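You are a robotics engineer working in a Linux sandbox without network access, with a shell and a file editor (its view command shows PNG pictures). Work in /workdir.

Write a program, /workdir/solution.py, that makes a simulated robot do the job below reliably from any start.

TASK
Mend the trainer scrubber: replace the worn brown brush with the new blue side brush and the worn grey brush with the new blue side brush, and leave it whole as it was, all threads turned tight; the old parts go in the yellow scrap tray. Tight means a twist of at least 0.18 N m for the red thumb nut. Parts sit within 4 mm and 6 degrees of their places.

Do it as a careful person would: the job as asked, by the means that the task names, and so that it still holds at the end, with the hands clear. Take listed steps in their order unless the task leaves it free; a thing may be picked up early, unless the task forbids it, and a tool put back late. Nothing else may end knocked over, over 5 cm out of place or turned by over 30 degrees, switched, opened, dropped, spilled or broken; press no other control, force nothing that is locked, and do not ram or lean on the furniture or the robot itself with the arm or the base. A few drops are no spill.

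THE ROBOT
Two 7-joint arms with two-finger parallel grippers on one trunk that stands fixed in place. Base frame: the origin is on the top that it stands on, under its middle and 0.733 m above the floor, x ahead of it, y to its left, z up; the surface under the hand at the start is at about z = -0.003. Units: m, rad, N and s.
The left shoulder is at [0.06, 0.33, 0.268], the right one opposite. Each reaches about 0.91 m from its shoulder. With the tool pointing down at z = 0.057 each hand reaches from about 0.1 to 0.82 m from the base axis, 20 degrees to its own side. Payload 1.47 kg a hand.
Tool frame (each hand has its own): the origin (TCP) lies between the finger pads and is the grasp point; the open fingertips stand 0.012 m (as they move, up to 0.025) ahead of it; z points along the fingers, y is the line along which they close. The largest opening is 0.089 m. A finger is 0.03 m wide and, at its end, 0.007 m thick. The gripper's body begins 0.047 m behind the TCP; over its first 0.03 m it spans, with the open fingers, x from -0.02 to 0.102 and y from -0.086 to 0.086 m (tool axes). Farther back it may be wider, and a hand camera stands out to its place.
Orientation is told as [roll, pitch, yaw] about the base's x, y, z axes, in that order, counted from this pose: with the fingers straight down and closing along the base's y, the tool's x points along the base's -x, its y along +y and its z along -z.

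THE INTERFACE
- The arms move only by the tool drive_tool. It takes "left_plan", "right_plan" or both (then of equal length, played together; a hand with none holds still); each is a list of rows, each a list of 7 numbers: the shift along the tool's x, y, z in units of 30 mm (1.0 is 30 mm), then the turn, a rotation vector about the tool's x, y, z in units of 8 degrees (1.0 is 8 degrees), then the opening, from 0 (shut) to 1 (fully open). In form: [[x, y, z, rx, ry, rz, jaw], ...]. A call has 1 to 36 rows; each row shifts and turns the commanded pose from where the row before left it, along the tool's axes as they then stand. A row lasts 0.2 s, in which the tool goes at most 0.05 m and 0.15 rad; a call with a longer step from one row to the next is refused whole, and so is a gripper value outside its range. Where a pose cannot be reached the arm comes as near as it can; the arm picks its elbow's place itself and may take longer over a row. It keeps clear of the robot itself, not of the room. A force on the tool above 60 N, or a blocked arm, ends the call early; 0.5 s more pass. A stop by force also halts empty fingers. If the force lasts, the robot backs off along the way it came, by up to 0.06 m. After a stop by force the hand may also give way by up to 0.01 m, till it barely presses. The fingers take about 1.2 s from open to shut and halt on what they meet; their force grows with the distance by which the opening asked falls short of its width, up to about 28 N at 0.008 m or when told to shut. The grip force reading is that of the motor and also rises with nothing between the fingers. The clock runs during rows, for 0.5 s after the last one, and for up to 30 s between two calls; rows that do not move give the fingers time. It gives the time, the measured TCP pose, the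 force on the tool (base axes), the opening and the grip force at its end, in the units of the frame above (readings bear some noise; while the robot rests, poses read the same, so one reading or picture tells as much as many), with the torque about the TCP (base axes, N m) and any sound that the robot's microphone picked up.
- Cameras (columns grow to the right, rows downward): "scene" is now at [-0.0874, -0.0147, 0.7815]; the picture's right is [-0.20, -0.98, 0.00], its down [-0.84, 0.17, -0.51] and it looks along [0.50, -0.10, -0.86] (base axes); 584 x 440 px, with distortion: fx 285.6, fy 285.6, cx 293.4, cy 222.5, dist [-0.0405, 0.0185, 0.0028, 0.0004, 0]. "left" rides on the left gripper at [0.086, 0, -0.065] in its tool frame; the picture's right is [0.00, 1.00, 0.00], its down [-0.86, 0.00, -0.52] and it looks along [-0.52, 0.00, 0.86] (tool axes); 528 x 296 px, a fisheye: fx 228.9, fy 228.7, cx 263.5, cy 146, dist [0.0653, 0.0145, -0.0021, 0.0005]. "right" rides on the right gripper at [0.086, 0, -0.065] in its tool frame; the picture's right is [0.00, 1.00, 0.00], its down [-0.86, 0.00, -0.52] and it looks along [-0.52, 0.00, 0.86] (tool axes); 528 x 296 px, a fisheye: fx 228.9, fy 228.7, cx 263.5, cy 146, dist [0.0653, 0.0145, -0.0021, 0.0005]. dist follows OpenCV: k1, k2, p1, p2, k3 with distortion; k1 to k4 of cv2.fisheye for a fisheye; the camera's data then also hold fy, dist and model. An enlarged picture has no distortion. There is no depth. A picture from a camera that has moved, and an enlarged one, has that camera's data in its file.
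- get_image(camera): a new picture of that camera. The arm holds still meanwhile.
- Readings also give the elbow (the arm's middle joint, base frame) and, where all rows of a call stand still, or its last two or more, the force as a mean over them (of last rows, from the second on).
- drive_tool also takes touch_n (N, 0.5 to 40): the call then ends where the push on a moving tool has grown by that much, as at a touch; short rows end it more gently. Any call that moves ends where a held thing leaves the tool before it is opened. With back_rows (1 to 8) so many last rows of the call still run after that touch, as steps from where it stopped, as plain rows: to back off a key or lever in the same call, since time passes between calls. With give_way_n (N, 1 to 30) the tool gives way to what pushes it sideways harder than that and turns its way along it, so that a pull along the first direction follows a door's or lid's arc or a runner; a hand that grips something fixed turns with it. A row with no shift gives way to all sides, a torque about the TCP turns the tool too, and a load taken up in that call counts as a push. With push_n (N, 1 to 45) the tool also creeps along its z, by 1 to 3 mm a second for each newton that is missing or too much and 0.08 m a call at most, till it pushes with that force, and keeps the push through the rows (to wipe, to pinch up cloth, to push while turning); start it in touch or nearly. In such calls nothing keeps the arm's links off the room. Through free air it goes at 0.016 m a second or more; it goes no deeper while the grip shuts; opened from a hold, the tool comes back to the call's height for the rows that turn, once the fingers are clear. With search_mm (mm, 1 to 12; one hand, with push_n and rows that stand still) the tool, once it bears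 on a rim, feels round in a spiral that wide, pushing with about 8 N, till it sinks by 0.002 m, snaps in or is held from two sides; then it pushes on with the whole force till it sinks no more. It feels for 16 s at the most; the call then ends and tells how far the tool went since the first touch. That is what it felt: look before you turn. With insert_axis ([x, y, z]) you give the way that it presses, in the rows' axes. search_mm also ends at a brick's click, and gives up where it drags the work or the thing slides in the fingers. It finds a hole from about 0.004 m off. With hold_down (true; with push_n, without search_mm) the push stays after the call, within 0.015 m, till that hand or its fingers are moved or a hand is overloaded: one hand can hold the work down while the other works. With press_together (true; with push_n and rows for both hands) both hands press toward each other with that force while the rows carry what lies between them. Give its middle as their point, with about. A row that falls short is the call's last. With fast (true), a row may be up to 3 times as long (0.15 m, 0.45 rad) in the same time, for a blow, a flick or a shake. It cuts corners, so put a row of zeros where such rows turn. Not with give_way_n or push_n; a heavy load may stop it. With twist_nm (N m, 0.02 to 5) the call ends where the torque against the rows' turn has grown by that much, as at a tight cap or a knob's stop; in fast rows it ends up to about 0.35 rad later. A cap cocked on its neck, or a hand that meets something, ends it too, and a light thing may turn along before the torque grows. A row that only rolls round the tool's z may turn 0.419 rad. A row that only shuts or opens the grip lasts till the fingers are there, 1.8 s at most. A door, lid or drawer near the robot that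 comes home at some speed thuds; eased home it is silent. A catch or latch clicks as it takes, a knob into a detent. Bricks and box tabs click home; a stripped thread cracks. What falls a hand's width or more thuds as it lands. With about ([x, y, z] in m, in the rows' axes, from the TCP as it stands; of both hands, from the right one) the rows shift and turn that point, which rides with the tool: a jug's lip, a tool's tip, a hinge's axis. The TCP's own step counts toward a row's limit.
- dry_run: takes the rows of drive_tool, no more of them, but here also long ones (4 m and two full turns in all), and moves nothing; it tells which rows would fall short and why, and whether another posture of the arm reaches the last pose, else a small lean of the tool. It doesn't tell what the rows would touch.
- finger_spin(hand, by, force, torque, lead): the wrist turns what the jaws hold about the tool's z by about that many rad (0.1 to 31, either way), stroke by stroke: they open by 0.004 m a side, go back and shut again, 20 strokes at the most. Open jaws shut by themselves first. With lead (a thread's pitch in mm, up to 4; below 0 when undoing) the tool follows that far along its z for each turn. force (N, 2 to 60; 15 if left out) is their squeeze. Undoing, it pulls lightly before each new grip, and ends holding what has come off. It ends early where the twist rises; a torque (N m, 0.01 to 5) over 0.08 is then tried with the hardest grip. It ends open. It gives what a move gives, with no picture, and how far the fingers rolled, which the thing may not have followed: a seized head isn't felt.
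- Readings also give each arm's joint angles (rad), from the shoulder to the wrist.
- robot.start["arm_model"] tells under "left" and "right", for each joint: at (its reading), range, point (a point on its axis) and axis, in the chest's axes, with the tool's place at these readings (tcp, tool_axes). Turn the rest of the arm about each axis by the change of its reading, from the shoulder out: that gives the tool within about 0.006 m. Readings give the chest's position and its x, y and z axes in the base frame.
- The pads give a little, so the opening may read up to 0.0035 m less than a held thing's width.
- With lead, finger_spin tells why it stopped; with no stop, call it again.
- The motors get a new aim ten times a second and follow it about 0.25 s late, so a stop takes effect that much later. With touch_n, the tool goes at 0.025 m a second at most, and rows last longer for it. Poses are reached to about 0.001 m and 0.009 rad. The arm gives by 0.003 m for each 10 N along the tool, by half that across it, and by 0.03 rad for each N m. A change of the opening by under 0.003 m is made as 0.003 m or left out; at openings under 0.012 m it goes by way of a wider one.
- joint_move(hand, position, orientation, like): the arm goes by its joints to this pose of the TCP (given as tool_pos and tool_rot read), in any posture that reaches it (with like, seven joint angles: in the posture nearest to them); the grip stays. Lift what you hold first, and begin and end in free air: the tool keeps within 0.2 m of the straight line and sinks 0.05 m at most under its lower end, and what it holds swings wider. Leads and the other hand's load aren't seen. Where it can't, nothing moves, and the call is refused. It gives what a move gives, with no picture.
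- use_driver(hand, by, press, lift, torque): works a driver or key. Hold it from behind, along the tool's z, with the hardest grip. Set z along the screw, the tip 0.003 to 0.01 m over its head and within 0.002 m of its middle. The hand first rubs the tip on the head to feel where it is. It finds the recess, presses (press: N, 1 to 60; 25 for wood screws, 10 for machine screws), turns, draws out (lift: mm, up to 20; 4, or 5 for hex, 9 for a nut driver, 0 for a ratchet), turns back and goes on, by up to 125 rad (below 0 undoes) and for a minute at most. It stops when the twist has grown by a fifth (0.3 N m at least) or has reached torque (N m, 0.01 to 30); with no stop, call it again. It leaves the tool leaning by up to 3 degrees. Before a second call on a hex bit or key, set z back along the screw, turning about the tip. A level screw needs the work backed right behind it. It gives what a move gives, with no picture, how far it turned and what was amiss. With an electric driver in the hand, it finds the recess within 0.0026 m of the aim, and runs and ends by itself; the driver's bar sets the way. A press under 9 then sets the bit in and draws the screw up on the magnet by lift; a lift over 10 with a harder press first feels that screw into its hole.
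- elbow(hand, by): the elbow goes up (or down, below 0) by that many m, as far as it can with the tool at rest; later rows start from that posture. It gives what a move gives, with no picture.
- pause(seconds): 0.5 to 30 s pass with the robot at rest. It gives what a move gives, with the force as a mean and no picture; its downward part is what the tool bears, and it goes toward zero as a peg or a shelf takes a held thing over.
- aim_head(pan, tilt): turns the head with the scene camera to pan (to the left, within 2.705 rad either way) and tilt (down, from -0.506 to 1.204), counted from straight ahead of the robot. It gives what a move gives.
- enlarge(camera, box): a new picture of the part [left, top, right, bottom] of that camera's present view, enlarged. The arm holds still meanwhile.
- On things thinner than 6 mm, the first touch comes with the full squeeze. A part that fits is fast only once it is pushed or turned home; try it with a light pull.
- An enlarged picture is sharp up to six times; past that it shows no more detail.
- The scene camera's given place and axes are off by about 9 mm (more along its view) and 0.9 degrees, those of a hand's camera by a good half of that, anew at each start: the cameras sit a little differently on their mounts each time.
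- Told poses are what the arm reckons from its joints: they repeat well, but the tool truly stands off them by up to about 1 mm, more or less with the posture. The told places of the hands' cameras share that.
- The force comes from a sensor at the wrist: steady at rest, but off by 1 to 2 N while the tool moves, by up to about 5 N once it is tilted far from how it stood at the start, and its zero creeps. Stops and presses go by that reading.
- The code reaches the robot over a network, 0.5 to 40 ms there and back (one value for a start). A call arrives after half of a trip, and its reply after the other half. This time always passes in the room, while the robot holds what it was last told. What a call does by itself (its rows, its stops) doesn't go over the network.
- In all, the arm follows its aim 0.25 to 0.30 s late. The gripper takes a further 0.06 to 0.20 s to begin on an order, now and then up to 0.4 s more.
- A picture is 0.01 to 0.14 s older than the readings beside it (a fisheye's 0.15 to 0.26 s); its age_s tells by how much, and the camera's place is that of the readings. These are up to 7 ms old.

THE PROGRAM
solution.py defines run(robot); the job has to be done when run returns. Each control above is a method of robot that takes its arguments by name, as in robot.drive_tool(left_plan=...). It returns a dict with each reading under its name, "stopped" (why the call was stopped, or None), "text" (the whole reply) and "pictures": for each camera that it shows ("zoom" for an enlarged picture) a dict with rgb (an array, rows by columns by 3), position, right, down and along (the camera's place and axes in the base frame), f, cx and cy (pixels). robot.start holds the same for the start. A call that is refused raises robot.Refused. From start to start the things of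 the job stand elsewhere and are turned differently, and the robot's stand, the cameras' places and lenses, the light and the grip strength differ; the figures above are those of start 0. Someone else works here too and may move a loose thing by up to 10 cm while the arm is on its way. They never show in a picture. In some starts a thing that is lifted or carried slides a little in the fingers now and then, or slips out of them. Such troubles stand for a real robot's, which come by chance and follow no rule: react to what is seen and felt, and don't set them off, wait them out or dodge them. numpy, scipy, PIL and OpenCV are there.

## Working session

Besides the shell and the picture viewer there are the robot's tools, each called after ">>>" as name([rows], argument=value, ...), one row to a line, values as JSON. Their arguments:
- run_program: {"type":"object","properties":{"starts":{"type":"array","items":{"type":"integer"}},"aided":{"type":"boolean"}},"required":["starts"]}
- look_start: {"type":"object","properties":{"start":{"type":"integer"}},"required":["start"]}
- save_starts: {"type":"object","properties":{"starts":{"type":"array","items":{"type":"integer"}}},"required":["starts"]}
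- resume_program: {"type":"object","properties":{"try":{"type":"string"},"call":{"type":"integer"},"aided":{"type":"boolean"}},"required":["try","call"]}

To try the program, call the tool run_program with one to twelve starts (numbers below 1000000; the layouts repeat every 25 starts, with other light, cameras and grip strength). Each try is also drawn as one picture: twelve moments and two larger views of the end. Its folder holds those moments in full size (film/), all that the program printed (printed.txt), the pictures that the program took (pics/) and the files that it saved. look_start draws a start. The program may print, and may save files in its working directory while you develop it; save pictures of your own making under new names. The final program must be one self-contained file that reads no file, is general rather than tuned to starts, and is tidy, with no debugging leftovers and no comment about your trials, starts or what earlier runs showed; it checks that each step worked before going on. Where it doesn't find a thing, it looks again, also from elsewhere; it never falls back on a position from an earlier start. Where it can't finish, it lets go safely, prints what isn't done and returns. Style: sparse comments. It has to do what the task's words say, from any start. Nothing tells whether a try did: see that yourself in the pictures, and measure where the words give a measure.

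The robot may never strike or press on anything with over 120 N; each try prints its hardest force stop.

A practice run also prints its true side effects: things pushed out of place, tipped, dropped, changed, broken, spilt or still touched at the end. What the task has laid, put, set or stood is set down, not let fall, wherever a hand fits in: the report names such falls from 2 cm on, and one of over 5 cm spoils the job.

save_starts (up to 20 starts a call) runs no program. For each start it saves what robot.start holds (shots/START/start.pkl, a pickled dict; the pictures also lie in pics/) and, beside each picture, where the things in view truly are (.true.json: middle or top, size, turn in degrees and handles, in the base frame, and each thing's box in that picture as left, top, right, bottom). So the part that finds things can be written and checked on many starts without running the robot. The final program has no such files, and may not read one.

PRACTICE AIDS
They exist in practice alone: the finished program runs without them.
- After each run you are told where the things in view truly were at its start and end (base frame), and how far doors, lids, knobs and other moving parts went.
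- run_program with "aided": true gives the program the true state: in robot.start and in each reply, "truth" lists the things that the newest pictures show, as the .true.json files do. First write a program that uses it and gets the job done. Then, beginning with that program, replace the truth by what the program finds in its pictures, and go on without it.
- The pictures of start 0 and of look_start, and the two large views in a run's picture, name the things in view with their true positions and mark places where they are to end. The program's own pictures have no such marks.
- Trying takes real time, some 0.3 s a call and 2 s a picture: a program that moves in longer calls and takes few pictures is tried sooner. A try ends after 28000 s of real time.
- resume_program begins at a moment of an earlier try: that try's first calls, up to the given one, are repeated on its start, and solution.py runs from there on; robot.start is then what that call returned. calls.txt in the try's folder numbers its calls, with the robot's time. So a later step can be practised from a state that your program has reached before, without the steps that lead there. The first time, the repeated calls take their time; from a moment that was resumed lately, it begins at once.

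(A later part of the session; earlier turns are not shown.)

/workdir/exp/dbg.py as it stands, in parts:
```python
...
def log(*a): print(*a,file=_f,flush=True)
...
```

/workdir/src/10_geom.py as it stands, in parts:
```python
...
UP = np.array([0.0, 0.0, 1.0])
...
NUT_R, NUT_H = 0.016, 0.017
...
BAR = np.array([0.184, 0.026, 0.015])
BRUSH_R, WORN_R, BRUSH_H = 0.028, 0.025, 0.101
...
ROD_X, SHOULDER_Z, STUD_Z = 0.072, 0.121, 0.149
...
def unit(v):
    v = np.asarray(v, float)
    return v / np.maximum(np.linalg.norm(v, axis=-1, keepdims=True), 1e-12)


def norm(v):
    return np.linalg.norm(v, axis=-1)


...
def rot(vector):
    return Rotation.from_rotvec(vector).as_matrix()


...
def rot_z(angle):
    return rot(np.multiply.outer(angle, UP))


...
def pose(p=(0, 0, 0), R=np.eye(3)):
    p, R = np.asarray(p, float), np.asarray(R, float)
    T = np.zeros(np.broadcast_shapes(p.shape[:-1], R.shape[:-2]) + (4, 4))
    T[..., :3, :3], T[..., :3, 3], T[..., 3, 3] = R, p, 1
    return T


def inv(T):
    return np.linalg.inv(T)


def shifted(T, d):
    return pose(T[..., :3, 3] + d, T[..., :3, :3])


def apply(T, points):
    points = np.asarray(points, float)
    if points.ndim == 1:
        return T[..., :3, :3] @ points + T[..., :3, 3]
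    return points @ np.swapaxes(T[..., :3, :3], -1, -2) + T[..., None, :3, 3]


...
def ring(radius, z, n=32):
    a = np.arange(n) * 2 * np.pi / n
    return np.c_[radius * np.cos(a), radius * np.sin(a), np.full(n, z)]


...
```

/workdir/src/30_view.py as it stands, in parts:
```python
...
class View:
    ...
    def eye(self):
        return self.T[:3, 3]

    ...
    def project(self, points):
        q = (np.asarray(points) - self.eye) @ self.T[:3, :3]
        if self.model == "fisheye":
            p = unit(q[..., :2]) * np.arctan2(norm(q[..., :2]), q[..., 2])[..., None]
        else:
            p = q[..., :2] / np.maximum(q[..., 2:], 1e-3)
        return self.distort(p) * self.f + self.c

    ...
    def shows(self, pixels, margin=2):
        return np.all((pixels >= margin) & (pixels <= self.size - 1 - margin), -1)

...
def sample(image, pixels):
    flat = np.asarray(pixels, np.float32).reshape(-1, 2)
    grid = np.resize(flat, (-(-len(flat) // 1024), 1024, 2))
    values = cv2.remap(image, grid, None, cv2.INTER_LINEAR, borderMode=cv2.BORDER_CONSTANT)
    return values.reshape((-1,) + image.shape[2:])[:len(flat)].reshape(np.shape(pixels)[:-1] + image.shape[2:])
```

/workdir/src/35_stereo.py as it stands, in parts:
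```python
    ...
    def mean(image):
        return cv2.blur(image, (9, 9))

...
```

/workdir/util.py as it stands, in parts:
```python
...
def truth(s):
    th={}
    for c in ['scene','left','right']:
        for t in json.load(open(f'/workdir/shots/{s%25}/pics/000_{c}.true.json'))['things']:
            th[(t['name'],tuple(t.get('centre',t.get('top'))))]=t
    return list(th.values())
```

```bash
cd /workdir && cat exp/dbg.py exp/e5.py util.py mont.py; ls runs/010_start19/pics | head -80
```

```text
import time, pickle
np.set_printoptions(precision=4,suppress=True,linewidth=170)
_f=open('log.txt','w')
_t0=time.time()
def log(*a): print(*a,file=_f,flush=True)
def show(s,tag=''):
    st=s.link.state;h=s.name
    extra=[l for l in st['text'].split('\n') if not l.startswith(('left_','right_','chest','head','clock','stopped')) and 'joints allow' not in l]
    log(tag,h[0],'t',st['clock'],'rt %.0f'%(time.time()-_t0),'p',st[h+'_tool_pos'],'r',st[h+'_tool_rot'],'F',s.force,'T',st[h+'_ft_torque'],'w',s.width,'g',st[h+'_grip_force'],'j',st[h+'_joint angles'][2],st[h+'_joint angles'][6],(st['stopped'] or '')[:90],extra or '')
def things(r,name): return [t for t in r['truth'] if t['name']==name]
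def tr(r,*names):
    for t in r['truth']:
        if any(n in t['name'] for n in names): log('   truth',t['name'],t.get('centre'),t['yaw'],t.get('tilt'))
def true_world(P,truth):
    P.things=[]
    for t in truth:
        k={'trainer scrubber base':'base','silver tie bar':'bar','blue side brush':'new','red thumb nut':'nut','worn brown brush':'worn','worn grey brush':'worn','yellow scrap tray':'tray','scrubber work board':'board'}.get(t['name'])
        if k:
            T=pose(t['centre'],rot_z(np.radians(t['yaw'])))
            if k=='base': T[2,3]-=STUD_Z/2; P.table=T[2,3]-0.012
            P.things.append(Thing(k,t['name'],T))
        if t['name']=='scrubber leaflet' and t['tilt']==0:
            T=pose(t['centre'],rot_z(np.radians(t['yaw'])))
            P.clutter=cKDTree(apply(T,[(x,s*0.09,s*0.13) for x in np.linspace(-.21,.21,30) for s in np.linspace(-1,1,20)]))
def run(robot):
    L=Link(robot); P=Planner(L); true_world(P,robot.start['truth'])
    a,b=P.arms; cam=Camera(L,'left',a); sc=Camera(L,'scene')
    P.park(b)
    base=[t for t in P.things if t.kind=='base'][0]
    bar=[t for t in P.things if t.kind=='bar'][0]
    nuts=sorted([t for t in P.things if t.kind=='nut'],key=lambda t:-t.at[1])
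    worn=sorted([t for t in P.things if t.kind=='worn'],key=lambda t:-t.at[1])
    new=[t for t in P.things if t.kind=='new']
    zb=base.at[2]; studs=[n.at*[1,1,0]+UP*zb for n in nuts]
    def Y(p,y): return pose(p,rot_z(y)@DOWN)
    def truth(*n): r=L('get_image',camera='left'); tr(r,*n); return r
    def down(d):
        f=a.rest(); s=a.shift(-UP*d,0.002,touch_n=3); show(a,'down')
    for i,n in enumerate(nuts):
        G=Y(studs[i]+UP*(SEAT_Z+0.003+tip_ahead(0.032)),0.3)
        a.jaw=0.05; P.travel(a,shifted(G,UP*0.03),0.0005); show(a,'hover'); log(a.read('elbow'))
        a.roll(a.joints[6]+2.5); a.move(G,0.005,touch_n=4)
        for k in range(9):
            a.set_jaw(0); a.roll(-5.5,-5.5/2/np.pi*PITCH); show(a,'stroke')
            if k>=5:
                a.shift(UP*0.002,rest=2)
                if a.force[2]>-2: break
                a.shift(-UP*0.002)
            a.set_jaw(0.041); a.roll(5.5)
        a.shift(UP*0.03); a.load=(n,pose([0,0,0.019],DOWN))
        p=np.array([0.31+0.08*i,-0.02,zb]); P.travel(a,Y(p+UP*0.04,1.57)); down(0.02); a.set_jaw(0.05); a.load=None; n.T=pose(p+UP*NUT_H/2)
        a.shift(UP*0.05); cam.zoom(n.at,0.035); truth('nut','base')
    yaw=rotvec(bar.T[:3,:3])[2]+np.pi; barT=bar.T.copy()
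    G=Y(bar.at+UP*0.014,yaw); P.travel(a,shifted(G,UP*0.09),0.0005); cam.zoom(bar.at,0.11)
    for s in studs: cam.zoom(s+UP*0.14,0.025)
    a.move(G,0.005,touch_n=4); f=a.rest(); a.set_jaw(0); show(a,'bar'); a.shift(UP*0.04,0.004,touch_n=6); show(a,'lift'); log('weight',a.rest()-f)
    truth('bar','base'); cam.zoom(apply(a.pose,[0.072,0,0.007]),0.025); cam.zoom(apply(a.pose,[-0.072,0,0.007]),0.025)
    a.load=(bar,inv(G)@bar.T)
    p=np.array([0.36,-0.075,zb]); P.travel(a,Y(p+UP*0.04,3.1)); down(0.03); a.set_jaw(0.05); bar.T=a.pose@a.load[1]; a.load=None; Gb=a.pose; a.shift(UP*0.1); truth('bar'); cam.zoom(bar.at,0.11)
    for i,n in enumerate(worn):
        G=Y(n.at+UP*0.035,1.57); a.jaw=0.08; P.travel(a,shifted(G,UP*0.08),0.0005); cam.zoom(n.at+UP*0.05,0.04)
        a.move(G,0.005,touch_n=4); f=a.rest(); a.set_jaw(0); show(a,'worn'); a.shift(UP*0.145,0.005,touch_n=8); show(a,'lift'); log('weight',a.rest()-f)
        truth('worn','base'); sc.zoom(a.pose[:3,3]-UP*0.07,0.1)
        a.load=(n,inv(G)@n.T); p=np.array([0.31+0.08*i,-0.239,0.004]); P.travel(a,Y(p+UP*0.1,3.1)); down(0.03); a.set_jaw(0.07); n.T=a.pose@a.load[1]; a.load=None; a.shift(UP*0.07); truth('worn')
    P.travel(a,Y(studs[0]+UP*0.24,1.57)); cam.zoom(studs[0]+UP*0.13,0.03); cam.zoom(studs[1]+UP*0.13,0.03); r=truth('base')
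    for i,n in enumerate(new):
        G=Y(n.at+UP*0.035,3.1); a.jaw=0.085; P.travel(a,shifted(G,UP*0.08),0.0005); cam.zoom(n.at+UP*0.05,0.025); cam.zoom(n.at,0.07)
        a.move(G,0.005,touch_n=4); f=a.rest(); a.set_jaw(0); show(a,'new'); a.shift(UP*0.03,0.005,touch_n=8); log('weight',a.rest()-f); truth('blue')
        a.load=(n,inv(G)@n.T); P.travel(a,Y(studs[i]+UP*(STUD_Z+0.0855+0.01),1.57+np.pi*(1-i)),0.0005); show(a,'over'); truth('blue')
        a.shift(-UP*0.15,0.004,touch_n=5); show(a,'ins')
        for k in range(3):
            if a.pose[2,3]<zb+0.018+0.0855+0.003: break
            a.follow([a.aim]*3,push_n=6,search_mm=5); show(a,'search')
            a.shift(-UP*0.15,0.004,touch_n=5); show(a,'ins')
        a.set_jaw(0.075); n.T=a.pose@a.load[1]; a.load=None; a.shift(UP*0.09); truth('blue','base'); cam.zoom(studs[i]+UP*0.13,0.04)
    a.jaw=0.05; P.travel(a,shifted(Gb,UP*0.03),0.0005); a.move(shifted(Gb,UP*0.001),0.005,touch_n=4); a.set_jaw(0); a.load=(bar,inv(a.pose)@bar.T); a.shift(UP*0.03)
    P.travel(a,Y(barT[:3,3]+UP*0.055,yaw),0.0005); truth('bar'); a.shift(-UP*0.05,0.003,touch_n=4); show(a,'bar ins')
    if a.pose[2,3]>barT[2,3]+0.022:
        a.follow([a.aim]*3,push_n=6,search_mm=4); show(a,'search'); a.shift(-UP*0.05,0.003,touch_n=4); show(a,'bar ins')
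    a.set_jaw(0.05); bar.T=barT; a.load=None; a.shift(UP*0.05); truth('bar','base')
    for i,n in enumerate(nuts):
        G=Y(n.at+UP*0.0185,1.57); P.travel(a,shifted(G,UP*0.03),0.0005); a.move(G,0.005,touch_n=4); a.set_jaw(0); a.load=(n,inv(G)@n.T); a.shift(UP*0.03)
        P.travel(a,Y(studs[i]+UP*(STUD_Z+0.027+0.008),5.0),0.0005); a.shift(-UP*0.02,0.002,touch_n=3); show(a,'nut on')
        if a.pose[2,3]>zb+STUD_Z+0.025: a.follow([a.aim]*3,push_n=6,search_mm=4); show(a,'search')
        a.shift(-UP*0.0005)
        for k in range(7):
            a.roll(5,5/2/np.pi*PITCH,twist_nm=0.2); show(a,'stroke'); a.set_jaw(0.041); a.roll(-5); a.set_jaw(0)
        truth('nut')
        for k in range(3):
            L('finger_spin',hand='left',by=8,lead=1.25,force=20,torque=0.25+0.1*i); a.aim=a.pose; a.jaw=a.width; show(a,'spin'); truth('nut')
        a.load=None; n.T=pose(studs[i]+UP*0.145); a.shift(UP*0.04)
import json,glob,pickle,time,os,sys
def load_src(g,upto='99'):
    exec(compile(''.join(open(f).read() for f in sorted(glob.glob('/workdir/src/*.py')) if os.path.basename(f)[:2]<=upto),'src','exec'),g)
    g['np'].set_printoptions(precision=4,suppress=True,linewidth=170)
def pic(f):
    import cv2,numpy as np
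    d=json.load(open(f[:-4]+'.json')); d['rgb']=cv2.imread(f)[...,::-1].copy()
    return d
def truth(s):
    th={}
    for c in ['scene','left','right']:
        for t in json.load(open(f'/workdir/shots/{s%25}/pics/000_{c}.true.json'))['things']:
            th[(t['name'],tuple(t.get('centre',t.get('top'))))]=t
    return list(th.values())
import sys,cv2,numpy as np
# usage: mont.py out cols scale files...
out,cols,sc=sys.argv[1],int(sys.argv[2]),float(sys.argv[3])
fs=sys.argv[4:]
ims=[cv2.imread(f) for f in fs]
ims=[cv2.resize(i,None,fx=sc,fy=sc,interpolation=cv2.INTER_AREA if sc<1 else cv2.INTER_CUBIC) for i in ims]
H=max(i.shape[0] for i in ims);W=max(i.shape[1] for i in ims)
rows=(len(ims)+cols-1)//cols
M=np.zeros((rows*H,cols*W,3),np.uint8)
for k,(i,f) in enumerate(zip(ims,fs)):
    p=f.split('/')
    cv2.putText(i,(p[1][4:] if p[0]=='runs' else '')+' '+p[-1][:-4],(3,14),0,0.45,(0,255,255),1)
    M[(k//cols)*H:(k//cols)*H+i.shape[0],(k%cols)*W:(k%cols)*W+i.shape[1]]=i
cv2.imwrite(out,M)
000_left.json
000_left.png
000_right.json
000_right.png
000_scene.json
000_scene.png
060_zoom.json
060_zoom.png
061_left.json
061_left.png
104_zoom.json
104_zoom.png
105_left.json
105_left.png
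110_zoom.json
110_zoom.png
111_zoom.json
111_zoom.png
112_zoom.json
112_zoom.png
119_left.json
119_left.png
120_zoom.json
120_zoom.png
121_zoom.json
121_zoom.png
130_left.json
130_left.png
131_zoom.json
131_zoom.png
136_zoom.json
136_zoom.png
143_left.json
143_left.png
144_zoom.json
144_zoom.png
155_left.json
155_left.png
160_zoom.json
160_zoom.png
167_left.json
167_left.png
168_zoom.json
168_zoom.png
177_left.json
177_left.png
180_zoom.json
180_zoom.png
181_zoom.json
181_zoom.png
182_left.json
182_left.png
187_zoom.json
187_zoom.png
188_zoom.json
188_zoom.png
194_left.json
194_left.png
201_left.json
201_left.png
212_left.json
212_left.png
213_zoom.json
213_zoom.png
217_zoom.json
217_zoom.png
218_zoom.json
218_zoom.png
224_left.json
224_left.png
228_left.json
228_left.png
234_left.json
234_left.png
235_zoom.json
235_zoom.png
241_left.json
241_left.png
248_left.json
248_left.png
```

```bash
cd /workdir && P=runs/010_start19/pics; python mont.py pics/m1.png 4 0.75 $P/060_zoom.png $P/110_zoom.png $P/111_zoom.png $P/112_zoom.png $P/120_zoom.png $P/121_zoom.png $P/131_zoom.png $P/136_zoom.png $P/180_zoom.png $P/187_zoom.png $P/188_zoom.png $P/213_zoom.png; python mont.py pics/m2.png 3 1 $P/119_left.png $P/143_left.png $P/194_left.png $P/201_left.png $P/228_left.png $P/241_left.png
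```

```text
(no output)
```

View /workdir/pics/m1.png

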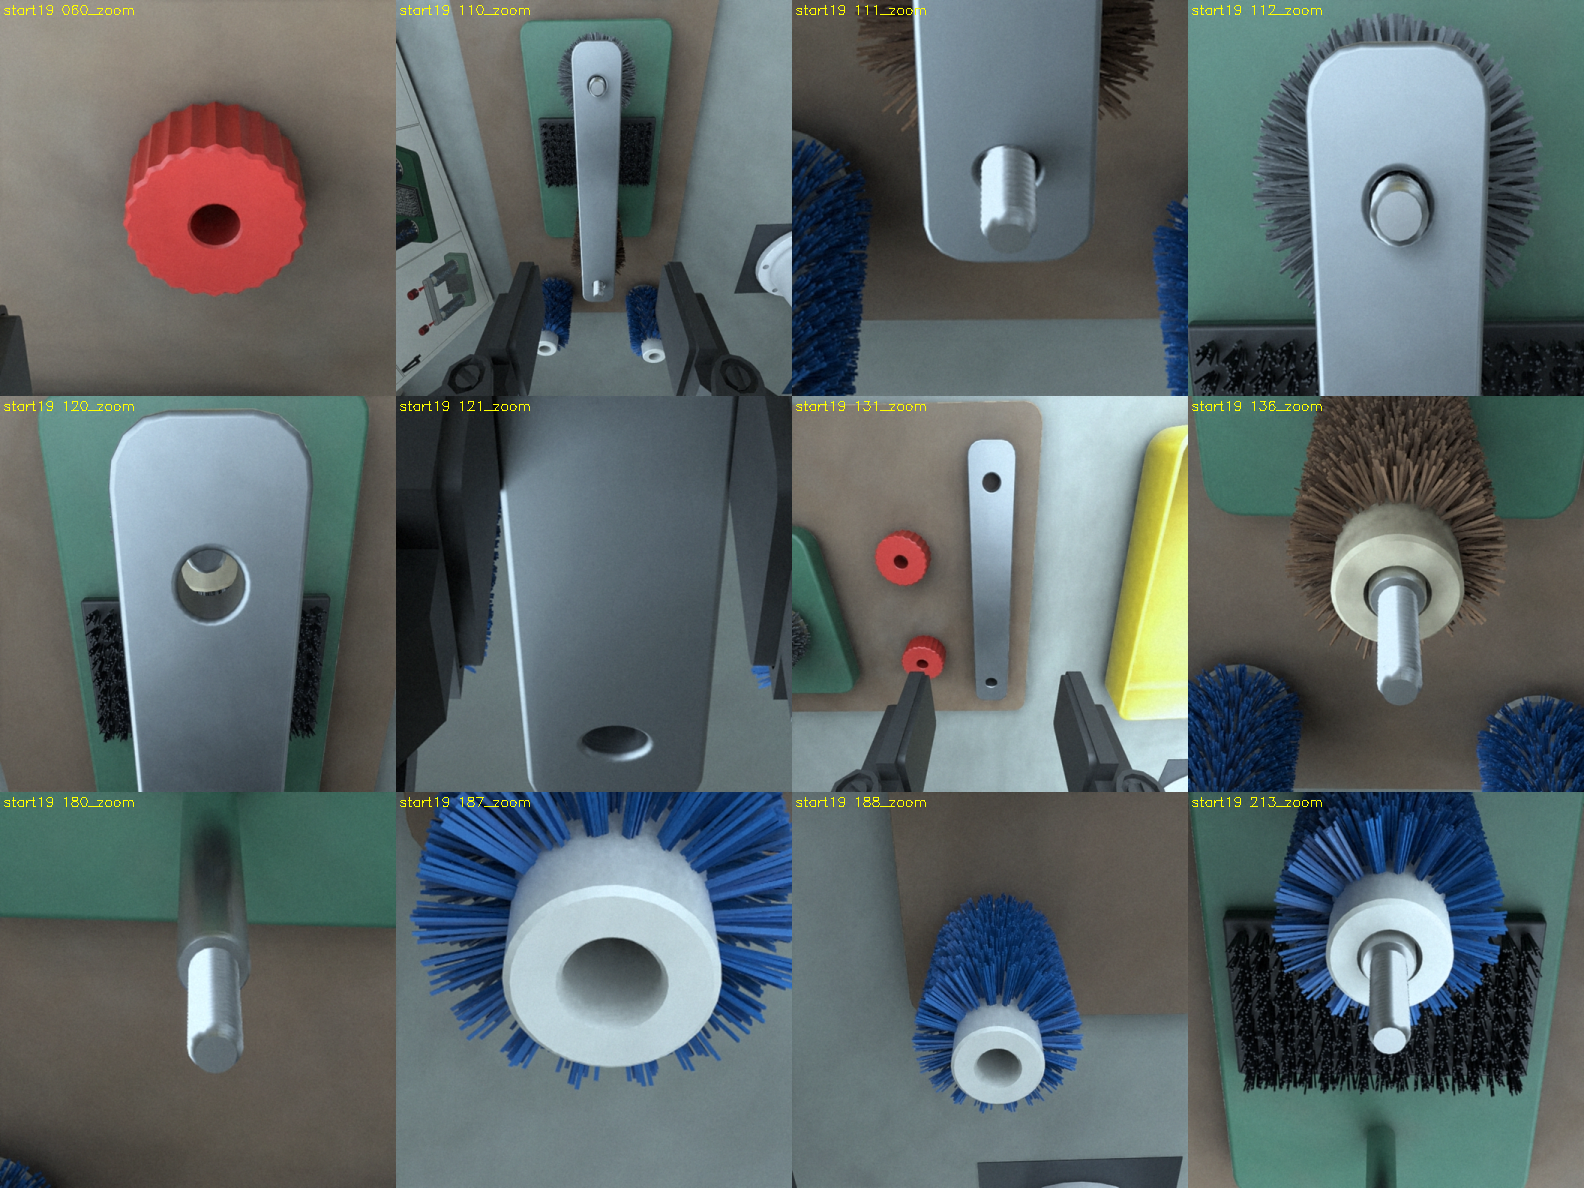

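View /workdir/pics/m2.png

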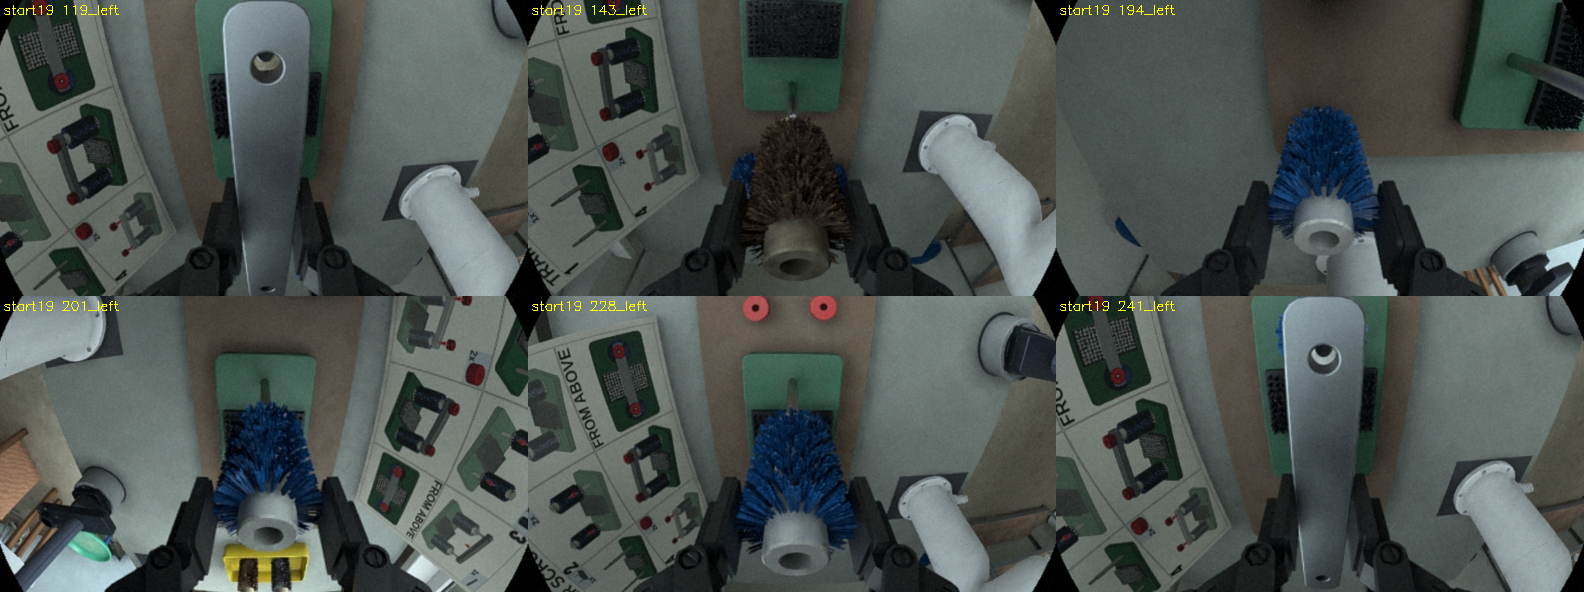

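```bash
cd /workdir && tail -8 runs/010_start19/calls.txt | cut -c1-260; tail -5 runs/010_start19/printed.txt | cut -c1-400; ls runs/010_start19 runs/010_start19/film; grep -n "truth" runs/010_start19/log.txt | head -40 | cut -c1-120
```

```text
213 377.0 s drive_tool
214 377.7 s drive_tool
215 378.4 s drive_tool
216 379.2 s drive_tool
217 380.9 s drive_tool
218 382.0 s drive_tool
219 382.7 s drive_tool
220 385.1 s drive_tool
    P.travel(a,Y(studs[i]+UP*(STUD_Z+0.027+0.008),5.0),0.0005); a.shift(-UP*0.02,0.002,touch_n=3); show(a,'nut on')
    ~~~~~~~~^^^^^^^^^^^^^^^^^^^^^^^^^^^^^^^^^^^^^^^^^^^^^^^^^^
  File "solution.py", line 578, in travel
    raise Trouble(f"the {arm.name} arm was stopped on its way: {stopped}")
<run_path>.Trouble: the left arm was stopped on its way: stopped in row 10 (left hand): the held thing left the tool; the commanded pose is now the measured one
runs/010_start19:
calls.txt
film
film.png
log.txt
pics
printed.txt
solution.py

runs/010_start19/film:
00_0s.png
01_17s.png
02_45s.png
03_64s.png
04_83s.png
05_108s.png
06_134s.png
07_178s.png
08_213s.png
09_257s.png
10_323s.png
11_385s.png
11:   truth trainer scrubber base [0.349, 0.147, 0.086] -92.0 0
12:   truth red thumb nut [0.309, -0.019, 0.02] 75.0 0
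13:   truth red thumb nut [0.348, 0.075, 0.158] -102.0 0
23:   truth trainer scrubber base [0.349, 0.147, 0.086] -92.0 0
24:   truth red thumb nut [0.309, -0.019, 0.02] 75.0 0
25:   truth red thumb nut [0.39, -0.019, 0.02] 105.0 0
29:   truth trainer scrubber base [0.349, 0.147, 0.086] -92.0 0
30:   truth silver tie bar [0.35, 0.148, 0.18] -92.0 0
32:   truth silver tie bar [0.359, -0.074, 0.019] -2.0 0
36:   truth trainer scrubber base [0.349, 0.147, 0.086] -92.0 0
37:   truth worn brown brush [0.352, 0.219, 0.224] -92.0 0
38:   truth worn grey brush [0.348, 0.075, 0.08] -92.0 0
40:   truth worn brown brush [0.31, -0.238, 0.054] -7.0 0
41:   truth worn grey brush [0.348, 0.075, 0.08] -92.0 0
45:   truth trainer scrubber base [0.349, 0.147, 0.086] -92.0 0
46:   truth worn brown brush [0.31, -0.238, 0.054] -7.0 0
47:   truth worn grey brush [0.347, 0.075, 0.224] -92.0 0
49:   truth worn brown brush [0.31, -0.238, 0.054] -7.0 0
50:   truth worn grey brush [0.39, -0.238, 0.054] -5.0 0
51:   truth trainer scrubber base [0.349, 0.147, 0.086] -92.0 0
54:   truth blue side brush [0.287, 0.375, 0.078] -171.0 0
55:   truth blue side brush [0.419, 0.356, 0.062] -20.0 0
57:   truth blue side brush [0.352, 0.219, 0.207] -79.0 1
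58:   truth blue side brush [0.419, 0.356, 0.062] -20.0 0
66:   truth trainer scrubber base [0.348, 0.147, 0.086] -91.0 0
67:   truth blue side brush [0.35, 0.22, 0.08] -79.0 0
68:   truth blue side brush [0.419, 0.356, 0.062] -20.0 0
71:   truth blue side brush [0.35, 0.22, 0.08] -79.0 0
72:   truth blue side brush [0.418, 0.356, 0.092] -20.0 0
74:   truth blue side brush [0.35, 0.22, 0.08] -79.0 0
75:   truth blue side brush [0.347, 0.075, 0.22] -108.0 0
77:   truth trainer scrubber base [0.348, 0.147, 0.086] -91.0 0
78:   truth blue side brush [0.35, 0.22, 0.08] -79.0 0
79:   truth blue side brush [0.347, 0.075, 0.08] -108.0 0
80:   truth silver tie bar [0.349, 0.147, 0.176] -92.0 1
84:   truth trainer scrubber base [0.348, 0.147, 0.086] -91.0 0
85:   truth silver tie bar [0.348, 0.147, 0.14] -91.0 0
```

```bash
cd /workdir && cat > exp/e6.py <<'E'
def run(robot):
    s=robot.start
    print([ (k,v) for k,v in s.items() if k.startswith('left') and 'joint' not in k or k in('stopped','sound')])
    r=robot.get_image(camera='left'); print([(t['name'],t.get('centre')) for t in r['truth'] if 'nut' in t['name']])
    for i in range(4):
        r=robot.drive_tool(left_plan=[[0,0,-0.8,0,0,0,0]]); print(r['clock'],r['left_tool_pos'],r['left_gripper_width'],r['left_grip_force'],r['stopped'],[k for k in r if not k.startswith(('left','right'))])
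    r=robot.get_image(camera='left'); print([(t['name'],t.get('centre')) for t in r['truth'] if 'nut' in t['name']])
E
cp exp/e6.py solution.py
```

```text
(no output)
```

>>> resume_program(try="010_start19", call=219, aided=true)

```text
start 19: the program ran to its end; ended at 386 s after 6 calls; force stops 0; side effects: sc nut1 is still touched; picture: runs/011_start19/film.png
truly, at the start (base frame, m): trainer scrubber base middle [0.35, 0.147, 0.086], turned -92.0 degrees; silver tie bar middle [0.35, 0.147, 0.14], turned -92.0 degrees; blue side brush middle [0.288, 0.376, 0.062], turned -173.0 degrees; blue side brush middle [0.419, 0.356, 0.062], turned -20.0 degrees; red thumb nut middle [0.352, 0.219, 0.156], turned -92.0 degrees; red thumb nut middle [0.348, 0.075, 0.158], turned -102.0 degrees; worn brown brush middle [0.352, 0.219, 0.08], turned -92.0 degrees; worn grey brush middle [0.348, 0.075, 0.08], turned -92.0 degrees; scrap tray top [0.355, -0.239, 0.004], turned -88.0 degrees; scrubber work board middle [0.36, 0.157, 0.006], turned -92.0 degrees; scrubber leaflet middle [0.625, 0.187, 0.132], turned -89.0 degrees
truly, at the end (base frame, m): trainer scrubber base middle [0.348, 0.147, 0.086], turned -91.0 degrees; silver tie bar middle [0.348, 0.147, 0.14], turned -91.0 degrees; blue side brush middle [0.35, 0.22, 0.08], turned -79.0 degrees; blue side brush middle [0.347, 0.075, 0.08], turned -108.0 degrees; red thumb nut middle [0.309, -0.02, 0.146], turned 75.0 degrees; red thumb nut middle [0.39, -0.019, 0.02], turned 105.0 degrees; worn brown brush middle [0.31, -0.238, 0.054], turned -7.0 degrees; worn grey brush middle [0.39, -0.238, 0.054], turned -5.0 degrees; scrap tray top [0.355, -0.239, 0.004], turned -88.0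 degrees; scrubber work board middle [0.36, 0.157, 0.006], turned -92.0 degrees; yellow scrap tray middle [0.355, -0.239, 0.02], turned -88.0 degrees; scrubber leaflet middle [0.625, 0.187, 0.132], turned -89.0 degrees
[('stopped', None), ('left_tool_pos', [0.3091, -0.0195, 0.0683]), ('left_tool_rot', [-0.002, -0.002, 1.567]), ('left_contact_force', [-0.2, 0.3, -0.3]), ('left_ft_torque', [-0.03, -0.02, -0.02]), ('left_gripper_width', 0.0307), ('left_grip_force', 21.6), ('left_elbow', [0.121, 0.26, 0.551])]
[('red thumb nut', [0.308, -0.02, 0.05]), ('red thumb nut', [0.39, -0.019, 0.02])]
383.5 [0.3098, -0.0192, 0.0929] 0.0307 21.8 None ['stopped', 'text', 'clock', 'chest position', 'chest axes', 'head pan, tilt', 'truth', 'pictures']
384.2 [0.3091, -0.0197, 0.1165] 0.0307 22.0 None ['stopped', 'text', 'clock', 'chest position', 'chest axes', 'head pan, tilt', 'truth', 'pictures']
384.9 [0.3095, -0.0197, 0.1409] 0.0307 22.1 None ['stopped', 'text', 'clock', 'chest position', 'chest axes', 'head pan, tilt', 'truth', 'pictures']
385.6 [0.3089, -0.0201, 0.1643] 0.0307 22.0 None ['stopped', 'text', 'clock', 'chest position', 'chest axes', 'head pan, tilt', 'truth', 'pictures']
[('red thumb nut', [0.309, -0.02, 0.146]), ('red thumb nut', [0.39, -0.019, 0.02])]
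```

```bash
cd /workdir && cat > exp/e6.py <<'E'
def run(robot):
    s=robot.start
    print(s['text'][-900:])
    r=robot.pause(seconds=1); print(r['left_gripper_width'],r['left_grip_force'])
E
cp exp/e6.py solution.py
```

```text
(no output)
```

>>> resume_program(try="010_start19", call=220)

```text
start 19: the program ran to its end; ended at 392 s after 1 calls; force stops 0; side effects: sc nut1 is still touched; picture: runs/012_start19/film.png
truly, at the start (base frame, m): trainer scrubber base middle [0.35, 0.147, 0.086], turned -92.0 degrees; silver tie bar middle [0.35, 0.147, 0.14], turned -92.0 degrees; blue side brush middle [0.288, 0.376, 0.062], turned -173.0 degrees; blue side brush middle [0.419, 0.356, 0.062], turned -20.0 degrees; red thumb nut middle [0.352, 0.219, 0.156], turned -92.0 degrees; red thumb nut middle [0.348, 0.075, 0.158], turned -102.0 degrees; worn brown brush middle [0.352, 0.219, 0.08], turned -92.0 degrees; worn grey brush middle [0.348, 0.075, 0.08], turned -92.0 degrees; scrap tray top [0.355, -0.239, 0.004], turned -88.0 degrees; scrubber work board middle [0.36, 0.157, 0.006], turned -92.0 degrees; scrubber leaflet middle [0.625, 0.187, 0.132], turned -89.0 degrees
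truly, at the end (base frame, m): trainer scrubber base middle [0.348, 0.147, 0.086], turned -91.0 degrees; silver tie bar middle [0.348, 0.147, 0.14], turned -91.0 degrees; blue side brush middle [0.35, 0.22, 0.08], turned -79.0 degrees; blue side brush middle [0.347, 0.075, 0.08], turned -108.0 degrees; red thumb nut middle [0.352, 0.22, 0.178], turned -89.0 degrees; red thumb nut middle [0.39, -0.019, 0.02], turned 105.0 degrees; worn brown brush middle [0.31, -0.238, 0.054], turned -7.0 degrees; worn grey brush middle [0.39, -0.238, 0.054], turned -5.0 degrees; scrubber work board middle [0.36, 0.157, 0.006], turned -92.0 degrees; scrubber leaflet middle [0.625, 0.187, 0.132], turned -89.0 degrees
clock: 390.6
left_tool_pos: [0.3524, 0.2192, 0.1964]
left_tool_rot: [0.004, 0.0, -1.29]
left_contact_force: [0.2, -0.2, -0.3]
left_ft_torque: [0.03, 0.04, -0.02]
left_gripper_width: 0.0307
left_grip_force: 21.6
left_joint angles: [0.016, -0.543, 0.321, 2.611, 0.187, 1.056, 2.053]
left_elbow: [-0.049, 0.315, 0.545]
right_tool_pos: [0.4295, -0.3298, 0.4687]
right_tool_rot: [-0.002, 0.002, -3.141]
right_contact_force: [-0.2, -0.2, -0.3]
right_ft_torque: [0.05, -0.03, -0.01]
right_gripper_width: 0.0888
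right_grip_force: 0.1
right_joint angles: [0.058, -0.258, -0.045, 1.607, -0.01, 1.789, 0.01]
right_elbow: [0.0359, -0.334, 0.5652]
left joints allow a turn about the tool's z of: [6.283, -1.571]
chest position: [0.0003, -0.0, 0.2679]
chest axes: [[1.0, 0.0, 0.0], [0.0, 1.0, 0.0], [0.0, 0.0, 1.0]]
head pan, tilt: [0.124, 1.016]
0.0307 21.5
```

```bash
cd /workdir && cat > t_lay.py <<'E'
from util import *
import numpy as np
S=np.array([[0.06,0.33],[0.06,-0.33]])
def d(p): return '%.2f/%.2f'%tuple(np.linalg.norm(S-np.array(p[:2]),axis=1))
for s in list(range(23))+[24]:
    t=truth(s); o=[]
    for x in t:
        c=x.get('centre')
        if 'base' in x['name']: o.insert(0,'B(%.2f,%.2f,%d)'%(c[0],c[1],x['yaw']))
        if 'nut' in x['name']: o.append('n'+d(c))
        if 'blue' in x['name']: o.append('b(%.2f,%.2f)'%tuple(c[:2])+d(c)+('L' if x['tilt']>3 else ''))
        if 'yellow' in x['name']: o.append('T(%.2f,%.2f)'%tuple(c[:2])+d(c))
    print(s,*o)
E
python t_lay.py; cat t_st.py | head -30
```

```text
0 B(0.57,-0.04,175) b(0.80,-0.01)0.81/0.81 b(0.73,-0.09)0.79/0.71 n0.69/0.65 n0.57/0.53 T(0.19,-0.01)0.36/0.35
1 B(0.52,-0.01,180) b(0.80,0.17)0.75/0.89L b(0.68,-0.05)0.73/0.68 n0.63/0.62 n0.51/0.50
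2 B(0.47,-0.01,-3) b(0.23,-0.05)0.41/0.33 b(0.32,-0.13)0.53/0.32L n0.48/0.47 n0.59/0.58
3 B(0.51,-0.07,173) b(0.71,-0.05)0.75/0.71 b(0.72,0.04)0.72/0.76 n0.66/0.58 n0.54/0.46
4 B(0.50,0.07,7) b(0.29,-0.06)0.45/0.36 b(0.35,-0.12)0.54/0.35L n0.46/0.54 n0.57/0.65
5 B(0.28,-0.18,-40) b(-0.02,-0.18)0.52/0.17L b(0.41,-0.26)0.69/0.36 n0.50/0.25 n0.62/0.29
6 B(0.52,-0.06,174) b(0.73,0.01)0.74/0.75 b(0.70,-0.14)0.80/0.67 n0.66/0.59 n0.54/0.47 T(0.16,-0.06)0.40/0.29
7 B(0.41,0.04,3) b(0.17,-0.08)0.42/0.28 b(0.20,0.10)0.27/0.45 n0.40/0.46 n0.51/0.56
8 B(0.30,-0.19,-40) b(0.07,-0.09)0.42/0.24 b(0.16,-0.13)0.47/0.23 n0.51/0.26 n0.64/0.31
9 B(0.49,-0.01,179) b(0.74,0.08)0.73/0.80 b(0.68,-0.03)0.71/0.69 n0.61/0.60 n0.50/0.48
10 B(0.41,0.03,6) b(0.21,-0.09)0.45/0.28 b(0.27,0.02)0.37/0.40 n0.42/0.45 n0.52/0.56
11 B(0.50,-0.04,-6) b(0.29,-0.12)0.51/0.31 b(0.31,0.03)0.39/0.44 n0.52/0.47 n0.64/0.58
12 B(0.28,0.16,-89) b(0.23,0.35)0.18/0.70 b(0.37,0.37)0.31/0.77 n0.24/0.60 n0.33/0.47
13 B(0.50,0.07,7) b(0.29,-0.04)0.44/0.37 b(0.34,0.05)0.40/0.47 n0.46/0.54 n0.57/0.65
14 B(0.55,-0.03,176) b(0.75,0.15)0.71/0.84L b(0.69,0.05)0.70/0.74 n0.55/0.52
15 B(0.47,0.04,5) b(0.23,-0.07)0.43/0.31 b(0.27,0.04)0.36/0.42 n0.44/0.50 n0.55/0.61
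16 B(0.49,0.01,1) b(0.28,-0.13)0.51/0.30 b(0.32,0.03)0.39/0.45 n0.48/0.49 n0.59/0.61
17 B(0.31,-0.15,-40) b(0.10,-0.04)0.37/0.30 b(0.18,0.01)0.34/0.36 n0.48/0.30 n0.61/0.33 T(0.62,-0.37)0.90/0.57
18 B(0.47,0.02,0) b(0.25,-0.12)0.49/0.28 b(0.47,-0.08)0.58/0.48 n0.46/0.48 n0.57/0.59
19 B(0.35,0.15,-92) b(0.29,0.38)0.23/0.74 b(0.42,0.36)0.36/0.77 n0.31/0.62 n0.38/0.50
20 B(0.40,0.04,3) b(0.19,-0.04)0.39/0.32 b(0.19,0.10)0.26/0.45 n0.40/0.45 n0.51/0.56
21 B(0.47,-0.03,-6) b(0.24,-0.10)0.46/0.30 b(0.35,-0.20)0.60/0.32L n0.49/0.46 n0.61/0.56
22 B(0.36,0.12,-95) b(0.34,0.37)0.28/0.75 b(0.40,0.28)0.34/0.69 n0.33/0.60 n0.40/0.48
24 B(0.48,-0.03,-5) b(0.23,-0.05)0.42/0.33 b(0.29,-0.15)0.54/0.29 n0.49/0.46 n0.61/0.57
from util import *
load_src(globals())
out=[]
for s in (0,4,5,12):
    d=f'runs/009_start{s}/pics/'
    top=np.zeros((450,450,3),np.uint8); A=[]
    for h in ('left','right'):
        vs=[View(pic(f)) for f in sorted(glob.glob(d+f'*_{h}.png'))[1:4]]
        v=vs[0]; T=v.T@inv(pose([0.086,0,-0.065],rot(rotvec(np.array([[0,1,0],[-.857,0,-.515],[-.515,0,.857]]).T))))
        b=np.vstack(hand_balls(SPAN)); b=b[(b[:,0]<0.03)&(b[:,2]>-0.09)]; c=apply(T,b[:,:3])
        fp=[(*v.project(p),r*v.scale(p)) for p,r in zip(c,b[:,3])]
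        t=time.time(); P=stereo_points(vs,fp); print(len(P),time.time()-t); A.append(P)
    P=np.vstack(A); P=solid(P[P[:,2]>0.045]); print(len(P))
    px=lambda p:(int(225-p[1]*300),int(400-p[0]*300))
    for p in P[np.argsort(P[:,2])]:
        cv2.circle(top,px(p),2,cv2.applyColorMap(np.uint8([[min(255,p[2]/0.4*255)]]),cv2.COLORMAP_JET)[0,0].tolist(),-1)
    for t in truth(s):
        c=t.get('centre',t.get('top')); q=apply(pose(c,rot_z(np.radians(t['yaw']))),rounded_rect(t['size'],0,0,4))
        cv2.polylines(top,[np.array([px(p) for p in q])],True,(255,255,255),1)
    out.append(top)
cv2.imwrite('pics/m.png',np.hstack(out))
```

```bash
cd /workdir && cat > src/45_edges.py <<'E'
# Edges of the parts, as rows of a point and its tangent, for an eye given in the part's axes.

def circle_edge(radius, z, n=36, x=0.0):
    points = ring(radius, z, n)
    return np.c_[points + [x, 0, 0], np.cross(UP, points) / radius]


def straight_edge(a, b, n):
    return np.c_[np.linspace(a, b, n), np.tile(unit(np.subtract(b, a)), (n, 1))]


def flank_edges(eye, radius, low, high, n):
    spread = np.arccos(min(radius / max(norm(eye[:2]), 1e-6), 1))
    feet = rot_z(np.arctan2(eye[1], eye[0]) + np.array([-spread, spread])) @ [radius, 0, 0]
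    return np.vstack([straight_edge(p + UP * low, p + UP * high, n * (spread > 1)) for p in feet])


def nut_edges(eye):
    foot = circle_edge(0.0156, -0.0078, 48)
    return np.vstack([circle_edge(0.0154, 0.0080, 48), circle_edge(0.0045, NUT_H / 2, 24),
                      flank_edges(eye, 0.0158, -0.007, 0.007, 5), foot[foot[:, :2] @ eye[:2] > NUT_R ** 2]])


def stud_edges(eye):
    """The stud, from its tip."""
    rim = circle_edge(0.004, -0.002, 24)
    return np.vstack([circle_edge(0.0028, 0, 20), rim[rim[:, :2] @ eye[:2] < 0.004 ** 2][:0],
                      flank_edges(eye, 0.004, -0.0125, -0.0025, 12)])


def hub_edges(eye):
    top = BRUSH_H / 2
    return np.vstack([circle_edge(HUB_R, top - 0.0004, 48), circle_edge(BORE_R, top, 24),
                      flank_edges(eye, HUB_R, top - 0.009, top - 0.001, 4)])


def bar_edges(eye):
    x, y, z = BAR / 2
    edges = []
    for s in (-1, 1):
        edges += [straight_edge([0.01 - x, s * y, z], [x - 0.01, s * y, z], 24),
                  straight_edge([s * x, -0.006, z], [s * x, 0.006, z], 8), circle_edge(HOLE_R, z, 20, s * ROD_X)]
    return np.vstack(edges)


def edge_field(view, blur):
    """The contrast at each pixel, as a vector at twice the angle of the edge's normal."""
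    image = cv2.GaussianBlur(np.log(view.rgb.astype(np.float32) + 20), (0, 0), blur)
    gx, gy = (cv2.Sobel(image, cv2.CV_32F, *d) * blur / 3 for d in ((1, 0), (0, 1)))
    field = np.stack([(gx * gx - gy * gy).mean(2), (2 * gx * gy).mean(2)], -1)
    return field / np.sqrt(norm(field) + 1e-9)[..., None]


def in_picture(view, edges, T):
    """Pixels, normals and doubled normals of the edges."""
    pixels = view.project(apply(T, edges[:, :3]))
    x, y = np.moveaxis(unit(view.project(apply(T, edges[:, :3] + 1e-4 * edges[:, 3:])) - pixels), -1, 0)
    return pixels, np.stack([y, -x], -1), np.stack([y * y - x * x, -2 * x * y], -1)


def edge_score(field, pixels, doubled):
    found = sample(field, pixels)
    return (np.sum(found * doubled, -1) / (norm(found) + 0.07)).mean(-1)


def edge_search(view, shape, poses, reach, grain):
    """The best match among the poses, each slid in its own plane."""
    field = edge_field(view, max(0.8, 0.6 * grain * view.scale(poses[0][:3, 3])))
    steps = [np.arange(-(r // grain), r // grain + 1) * grain for r in np.broadcast_to(reach, 2)]
    slides = np.stack(np.meshgrid(*steps, 0), -1).reshape(-1, 3)
    best = (-1, poses[0])
    for T in poses:
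        edges, moves = shape(apply(inv(T), view.eye)), slides @ T[:3, :3].T
        scores = edge_score(field, view.project(apply(T, edges[:, :3]) + moves[:, None]), in_picture(view, edges, T)[2])
        if scores.max() > best[0]:
            best = scores.max(), shifted(T, moves[scores.argmax()])
    return best[1]


def nudged(T, d):
    return T @ pose(d[:3], rot(d[3:]))


def edge_fit(view, shape, guess, freedom, window=0.0015):
    """Pulls the part's edges onto those of the picture; gives the pose and how well they agree."""
    scale, freedom = view.scale(guess[:3, 3]), np.asarray(freedom)
    field, u = edge_field(view, max(0.8, 0.00015 * scale)), np.zeros(6)
    for width in np.maximum(np.geomspace(window, 0.0006, 4) * scale, 2):
        T = nudged(guess, u * freedom)
        edges = shape(apply(inv(T), view.eye))
        pixels, normals, doubled = in_picture(view, edges, T)
        offsets = np.linspace(-width, width, 41)
        profile = np.sum(sample(field, pixels[:, None] + offsets[:, None] * normals[:, None]) * doubled[:, None], -1)
        peaks = (profile[:, 1:-1] > np.maximum(profile[:, :-2], 0)) & (profile[:, 1:-1] >= profile[:, 2:])
        strength = peaks * (profile / (np.abs(profile) + 0.15) * np.exp(-0.7 * (offsets / width) ** 2))[:, 1:-1]
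        target = pixels + offsets[1:-1][strength.argmax(1), None] * normals
        weight = strength.max(1) * view.shows(target) * np.sqrt(40 / len(edges))

        def misfit(u):
            gap = np.sum((view.project(apply(nudged(guess, u * freedom), edges[:, :3])) - target) * normals, 1)
            return np.r_[weight * gap / (1 + (4 * gap / width) ** 2) ** 0.35 / max(0.0002 * scale, 0.5), u]

        u = least_squares(misfit, u, max_nfev=15).x
    T = nudged(guess, u * freedom)
    return T, edge_score(field, *in_picture(view, edges, T)[::2])


E
sed -i 's/^BRUSH_R, WORN_R, BRUSH_H = .*/&\nHUB_R, BORE_R, HOLE_R = 0.013, 0.0065, 0.005/' src/10_geom.py
cat >> util.py <<'E'
def draw(g,view,shape,T,im=None,col=(0,255,0)):
    import cv2,numpy as np
    im=view.rgb[...,::-1].copy() if im is None else im
    e=shape(g['apply'](g['inv'](T),view.eye)) if callable(shape) else shape
    for p in view.project(g['apply'](T,e[:,:3])): cv2.circle(im,tuple(np.round(np.clip(p,-1e4,1e4)*16).astype(int)),24,col,-1,cv2.LINE_AA,4)
    return im
def grid(ims,cols,out='pics/m.png',sc=1):
    import cv2,numpy as np
    ims=[cv2.resize(i,None,fx=sc,fy=sc,interpolation=cv2.INTER_AREA) for i in ims]
    H=max(i.shape[0] for i in ims);W=max(i.shape[1] for i in ims)
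    M=np.zeros((-(-len(ims)//cols)*H,cols*W,3),np.uint8)
    for k,i in enumerate(ims): M[(k//cols)*H:(k//cols)*H+i.shape[0],(k%cols)*W:(k%cols)*W+i.shape[1]]=i
    cv2.imwrite(out,M)
E
cat exp/e4.py | tail -28; cat t_cal.py | head -20
```

```text
        for a in P.arms: show(a,'stereo')
        data['stereo'].append({a.name:(L('get_image',camera=a.name)['pictures'][a.name],a.pose) for a in P.arms})
    for a in P.arms: P.park(a); show(a,'park')
    L('aim_head',pan=0,tilt=1.0); log(L.state['text'][-100:])
    r=L('get_image',camera='scene'); data['scene']=r['pictures']['scene']; data['truth']+=r['truth']; true_world(P,r['truth'])
    nuts=[t for t in P.things if t.kind=='nut']
    for a in P.arms:
        data['cal'][a.name]=[]
        nuts.sort(key=lambda t:abs(norm((t.at-a.kin.shoulder)[:2])-0.42))
        c=nuts[0].at
        d=c-a.kin.shoulder; az=np.arctan2(d[1],d[0])
        for k,(dy,dist,tl,td) in enumerate([(0,0.15,0.0,0),(-2.0,0.07,0.35,0),(-0.7,0.13,0.35,1.8),(0.7,0.06,0.1,3.14),(2.0,0.09,0.35,-1.8)]):
            R=rot(rot_z(az+td)@[0,-tl,0])@rot_z(az+np.pi+dy)@DOWN
            T=pose(c-dist*R[:,2],R)
            if P.merit(a,T[None],SPAN)[0]<0: log('skip',k,P.judge(a,T[None],SPAN)); continue
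            P.travel(a,T); show(a,'cal')
            w=L('get_image',camera=a.name)['pictures'][a.name] if k==0 else w
            cam=T@inv(T0)@View(w).T if k else View(w).T
            if k==0: T0=T; data['cal'][a.name].append(('wide',w,a.pose))
            v=View(w); v.T=cam
            for n in nuts[:2 if k==0 else 1]:
                px=v.project(n.at); h=v.scale(n.at)*0.036
                if not v.shows(px,h*0.8): continue
                box=np.clip(np.r_[px-h,px+h],0,np.r_[v.size,v.size]).round().astype(int).tolist()
                z=L('enlarge',camera=a.name,box=box)['pictures']['zoom']
                data['cal'][a.name].append((n.at,z,a.pose))
    pickle.dump(data,open('data.pkl','wb'))
    show(a,'end')
from util import *
load_src(globals())
CH=float(os.environ.get('CH',0.001));NUT=np.vstack([ring(NUT_R-a,s*(NUT_H/2-CH+a),48) for s in (-1,1) for a in (0,CH)])
ims=[]
for f in sys.argv[1:]:
  D=pickle.load(open(f+'/data.pkl','rb'))
  for h in ('left','right'):
    obs=[(tuple(c),View(p)) for c,p,T in D['cal'][h] if not isinstance(c,str)]
    keys=sorted({c for c,_ in obs}); H=[blobs(v,'red')[0] for _,v in obs]
    def res(x):
        M=pose(x[:3],rot(x[3:6])); r=[x[:3]/0.005,x[3:6]/0.01]
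        for (c,v),hl in zip(obs,H):
            k=keys.index(c); v.T=v.told@M; p=np.array(c)+x[7+3*k:10+3*k]
            r.append((outline_gaps(v,hl,NUT+p)/v.scale(p)-x[6])/0.0002)
        return np.concatenate(r)
    s=least_squares(res,np.zeros(7+3*len(keys)),x_scale=1e-3,loss='soft_l1')
    print(f[-8:],h,'mm',s.x[:3]*1e3,'deg',np.degrees(s.x[3:6]),'bias',s.x[6]*1e3,'nuts',s.x[7:]*1e3,'rms',np.sqrt((s.fun[6:].reshape(-1,36)**2).mean(1))*0.2)
    for (c,v),hl in zip(obs,H):
        im=v.rgb[...,::-1].copy(); cv2.polylines(im,[hl.astype(np.int32)],True,(0,255,0),1); ims.append(cv2.resize(im,(280,280),interpolation=cv2.INTER_AREA))
ims=ims[:12]+[ims[0]*0]*(12-len(ims))
```

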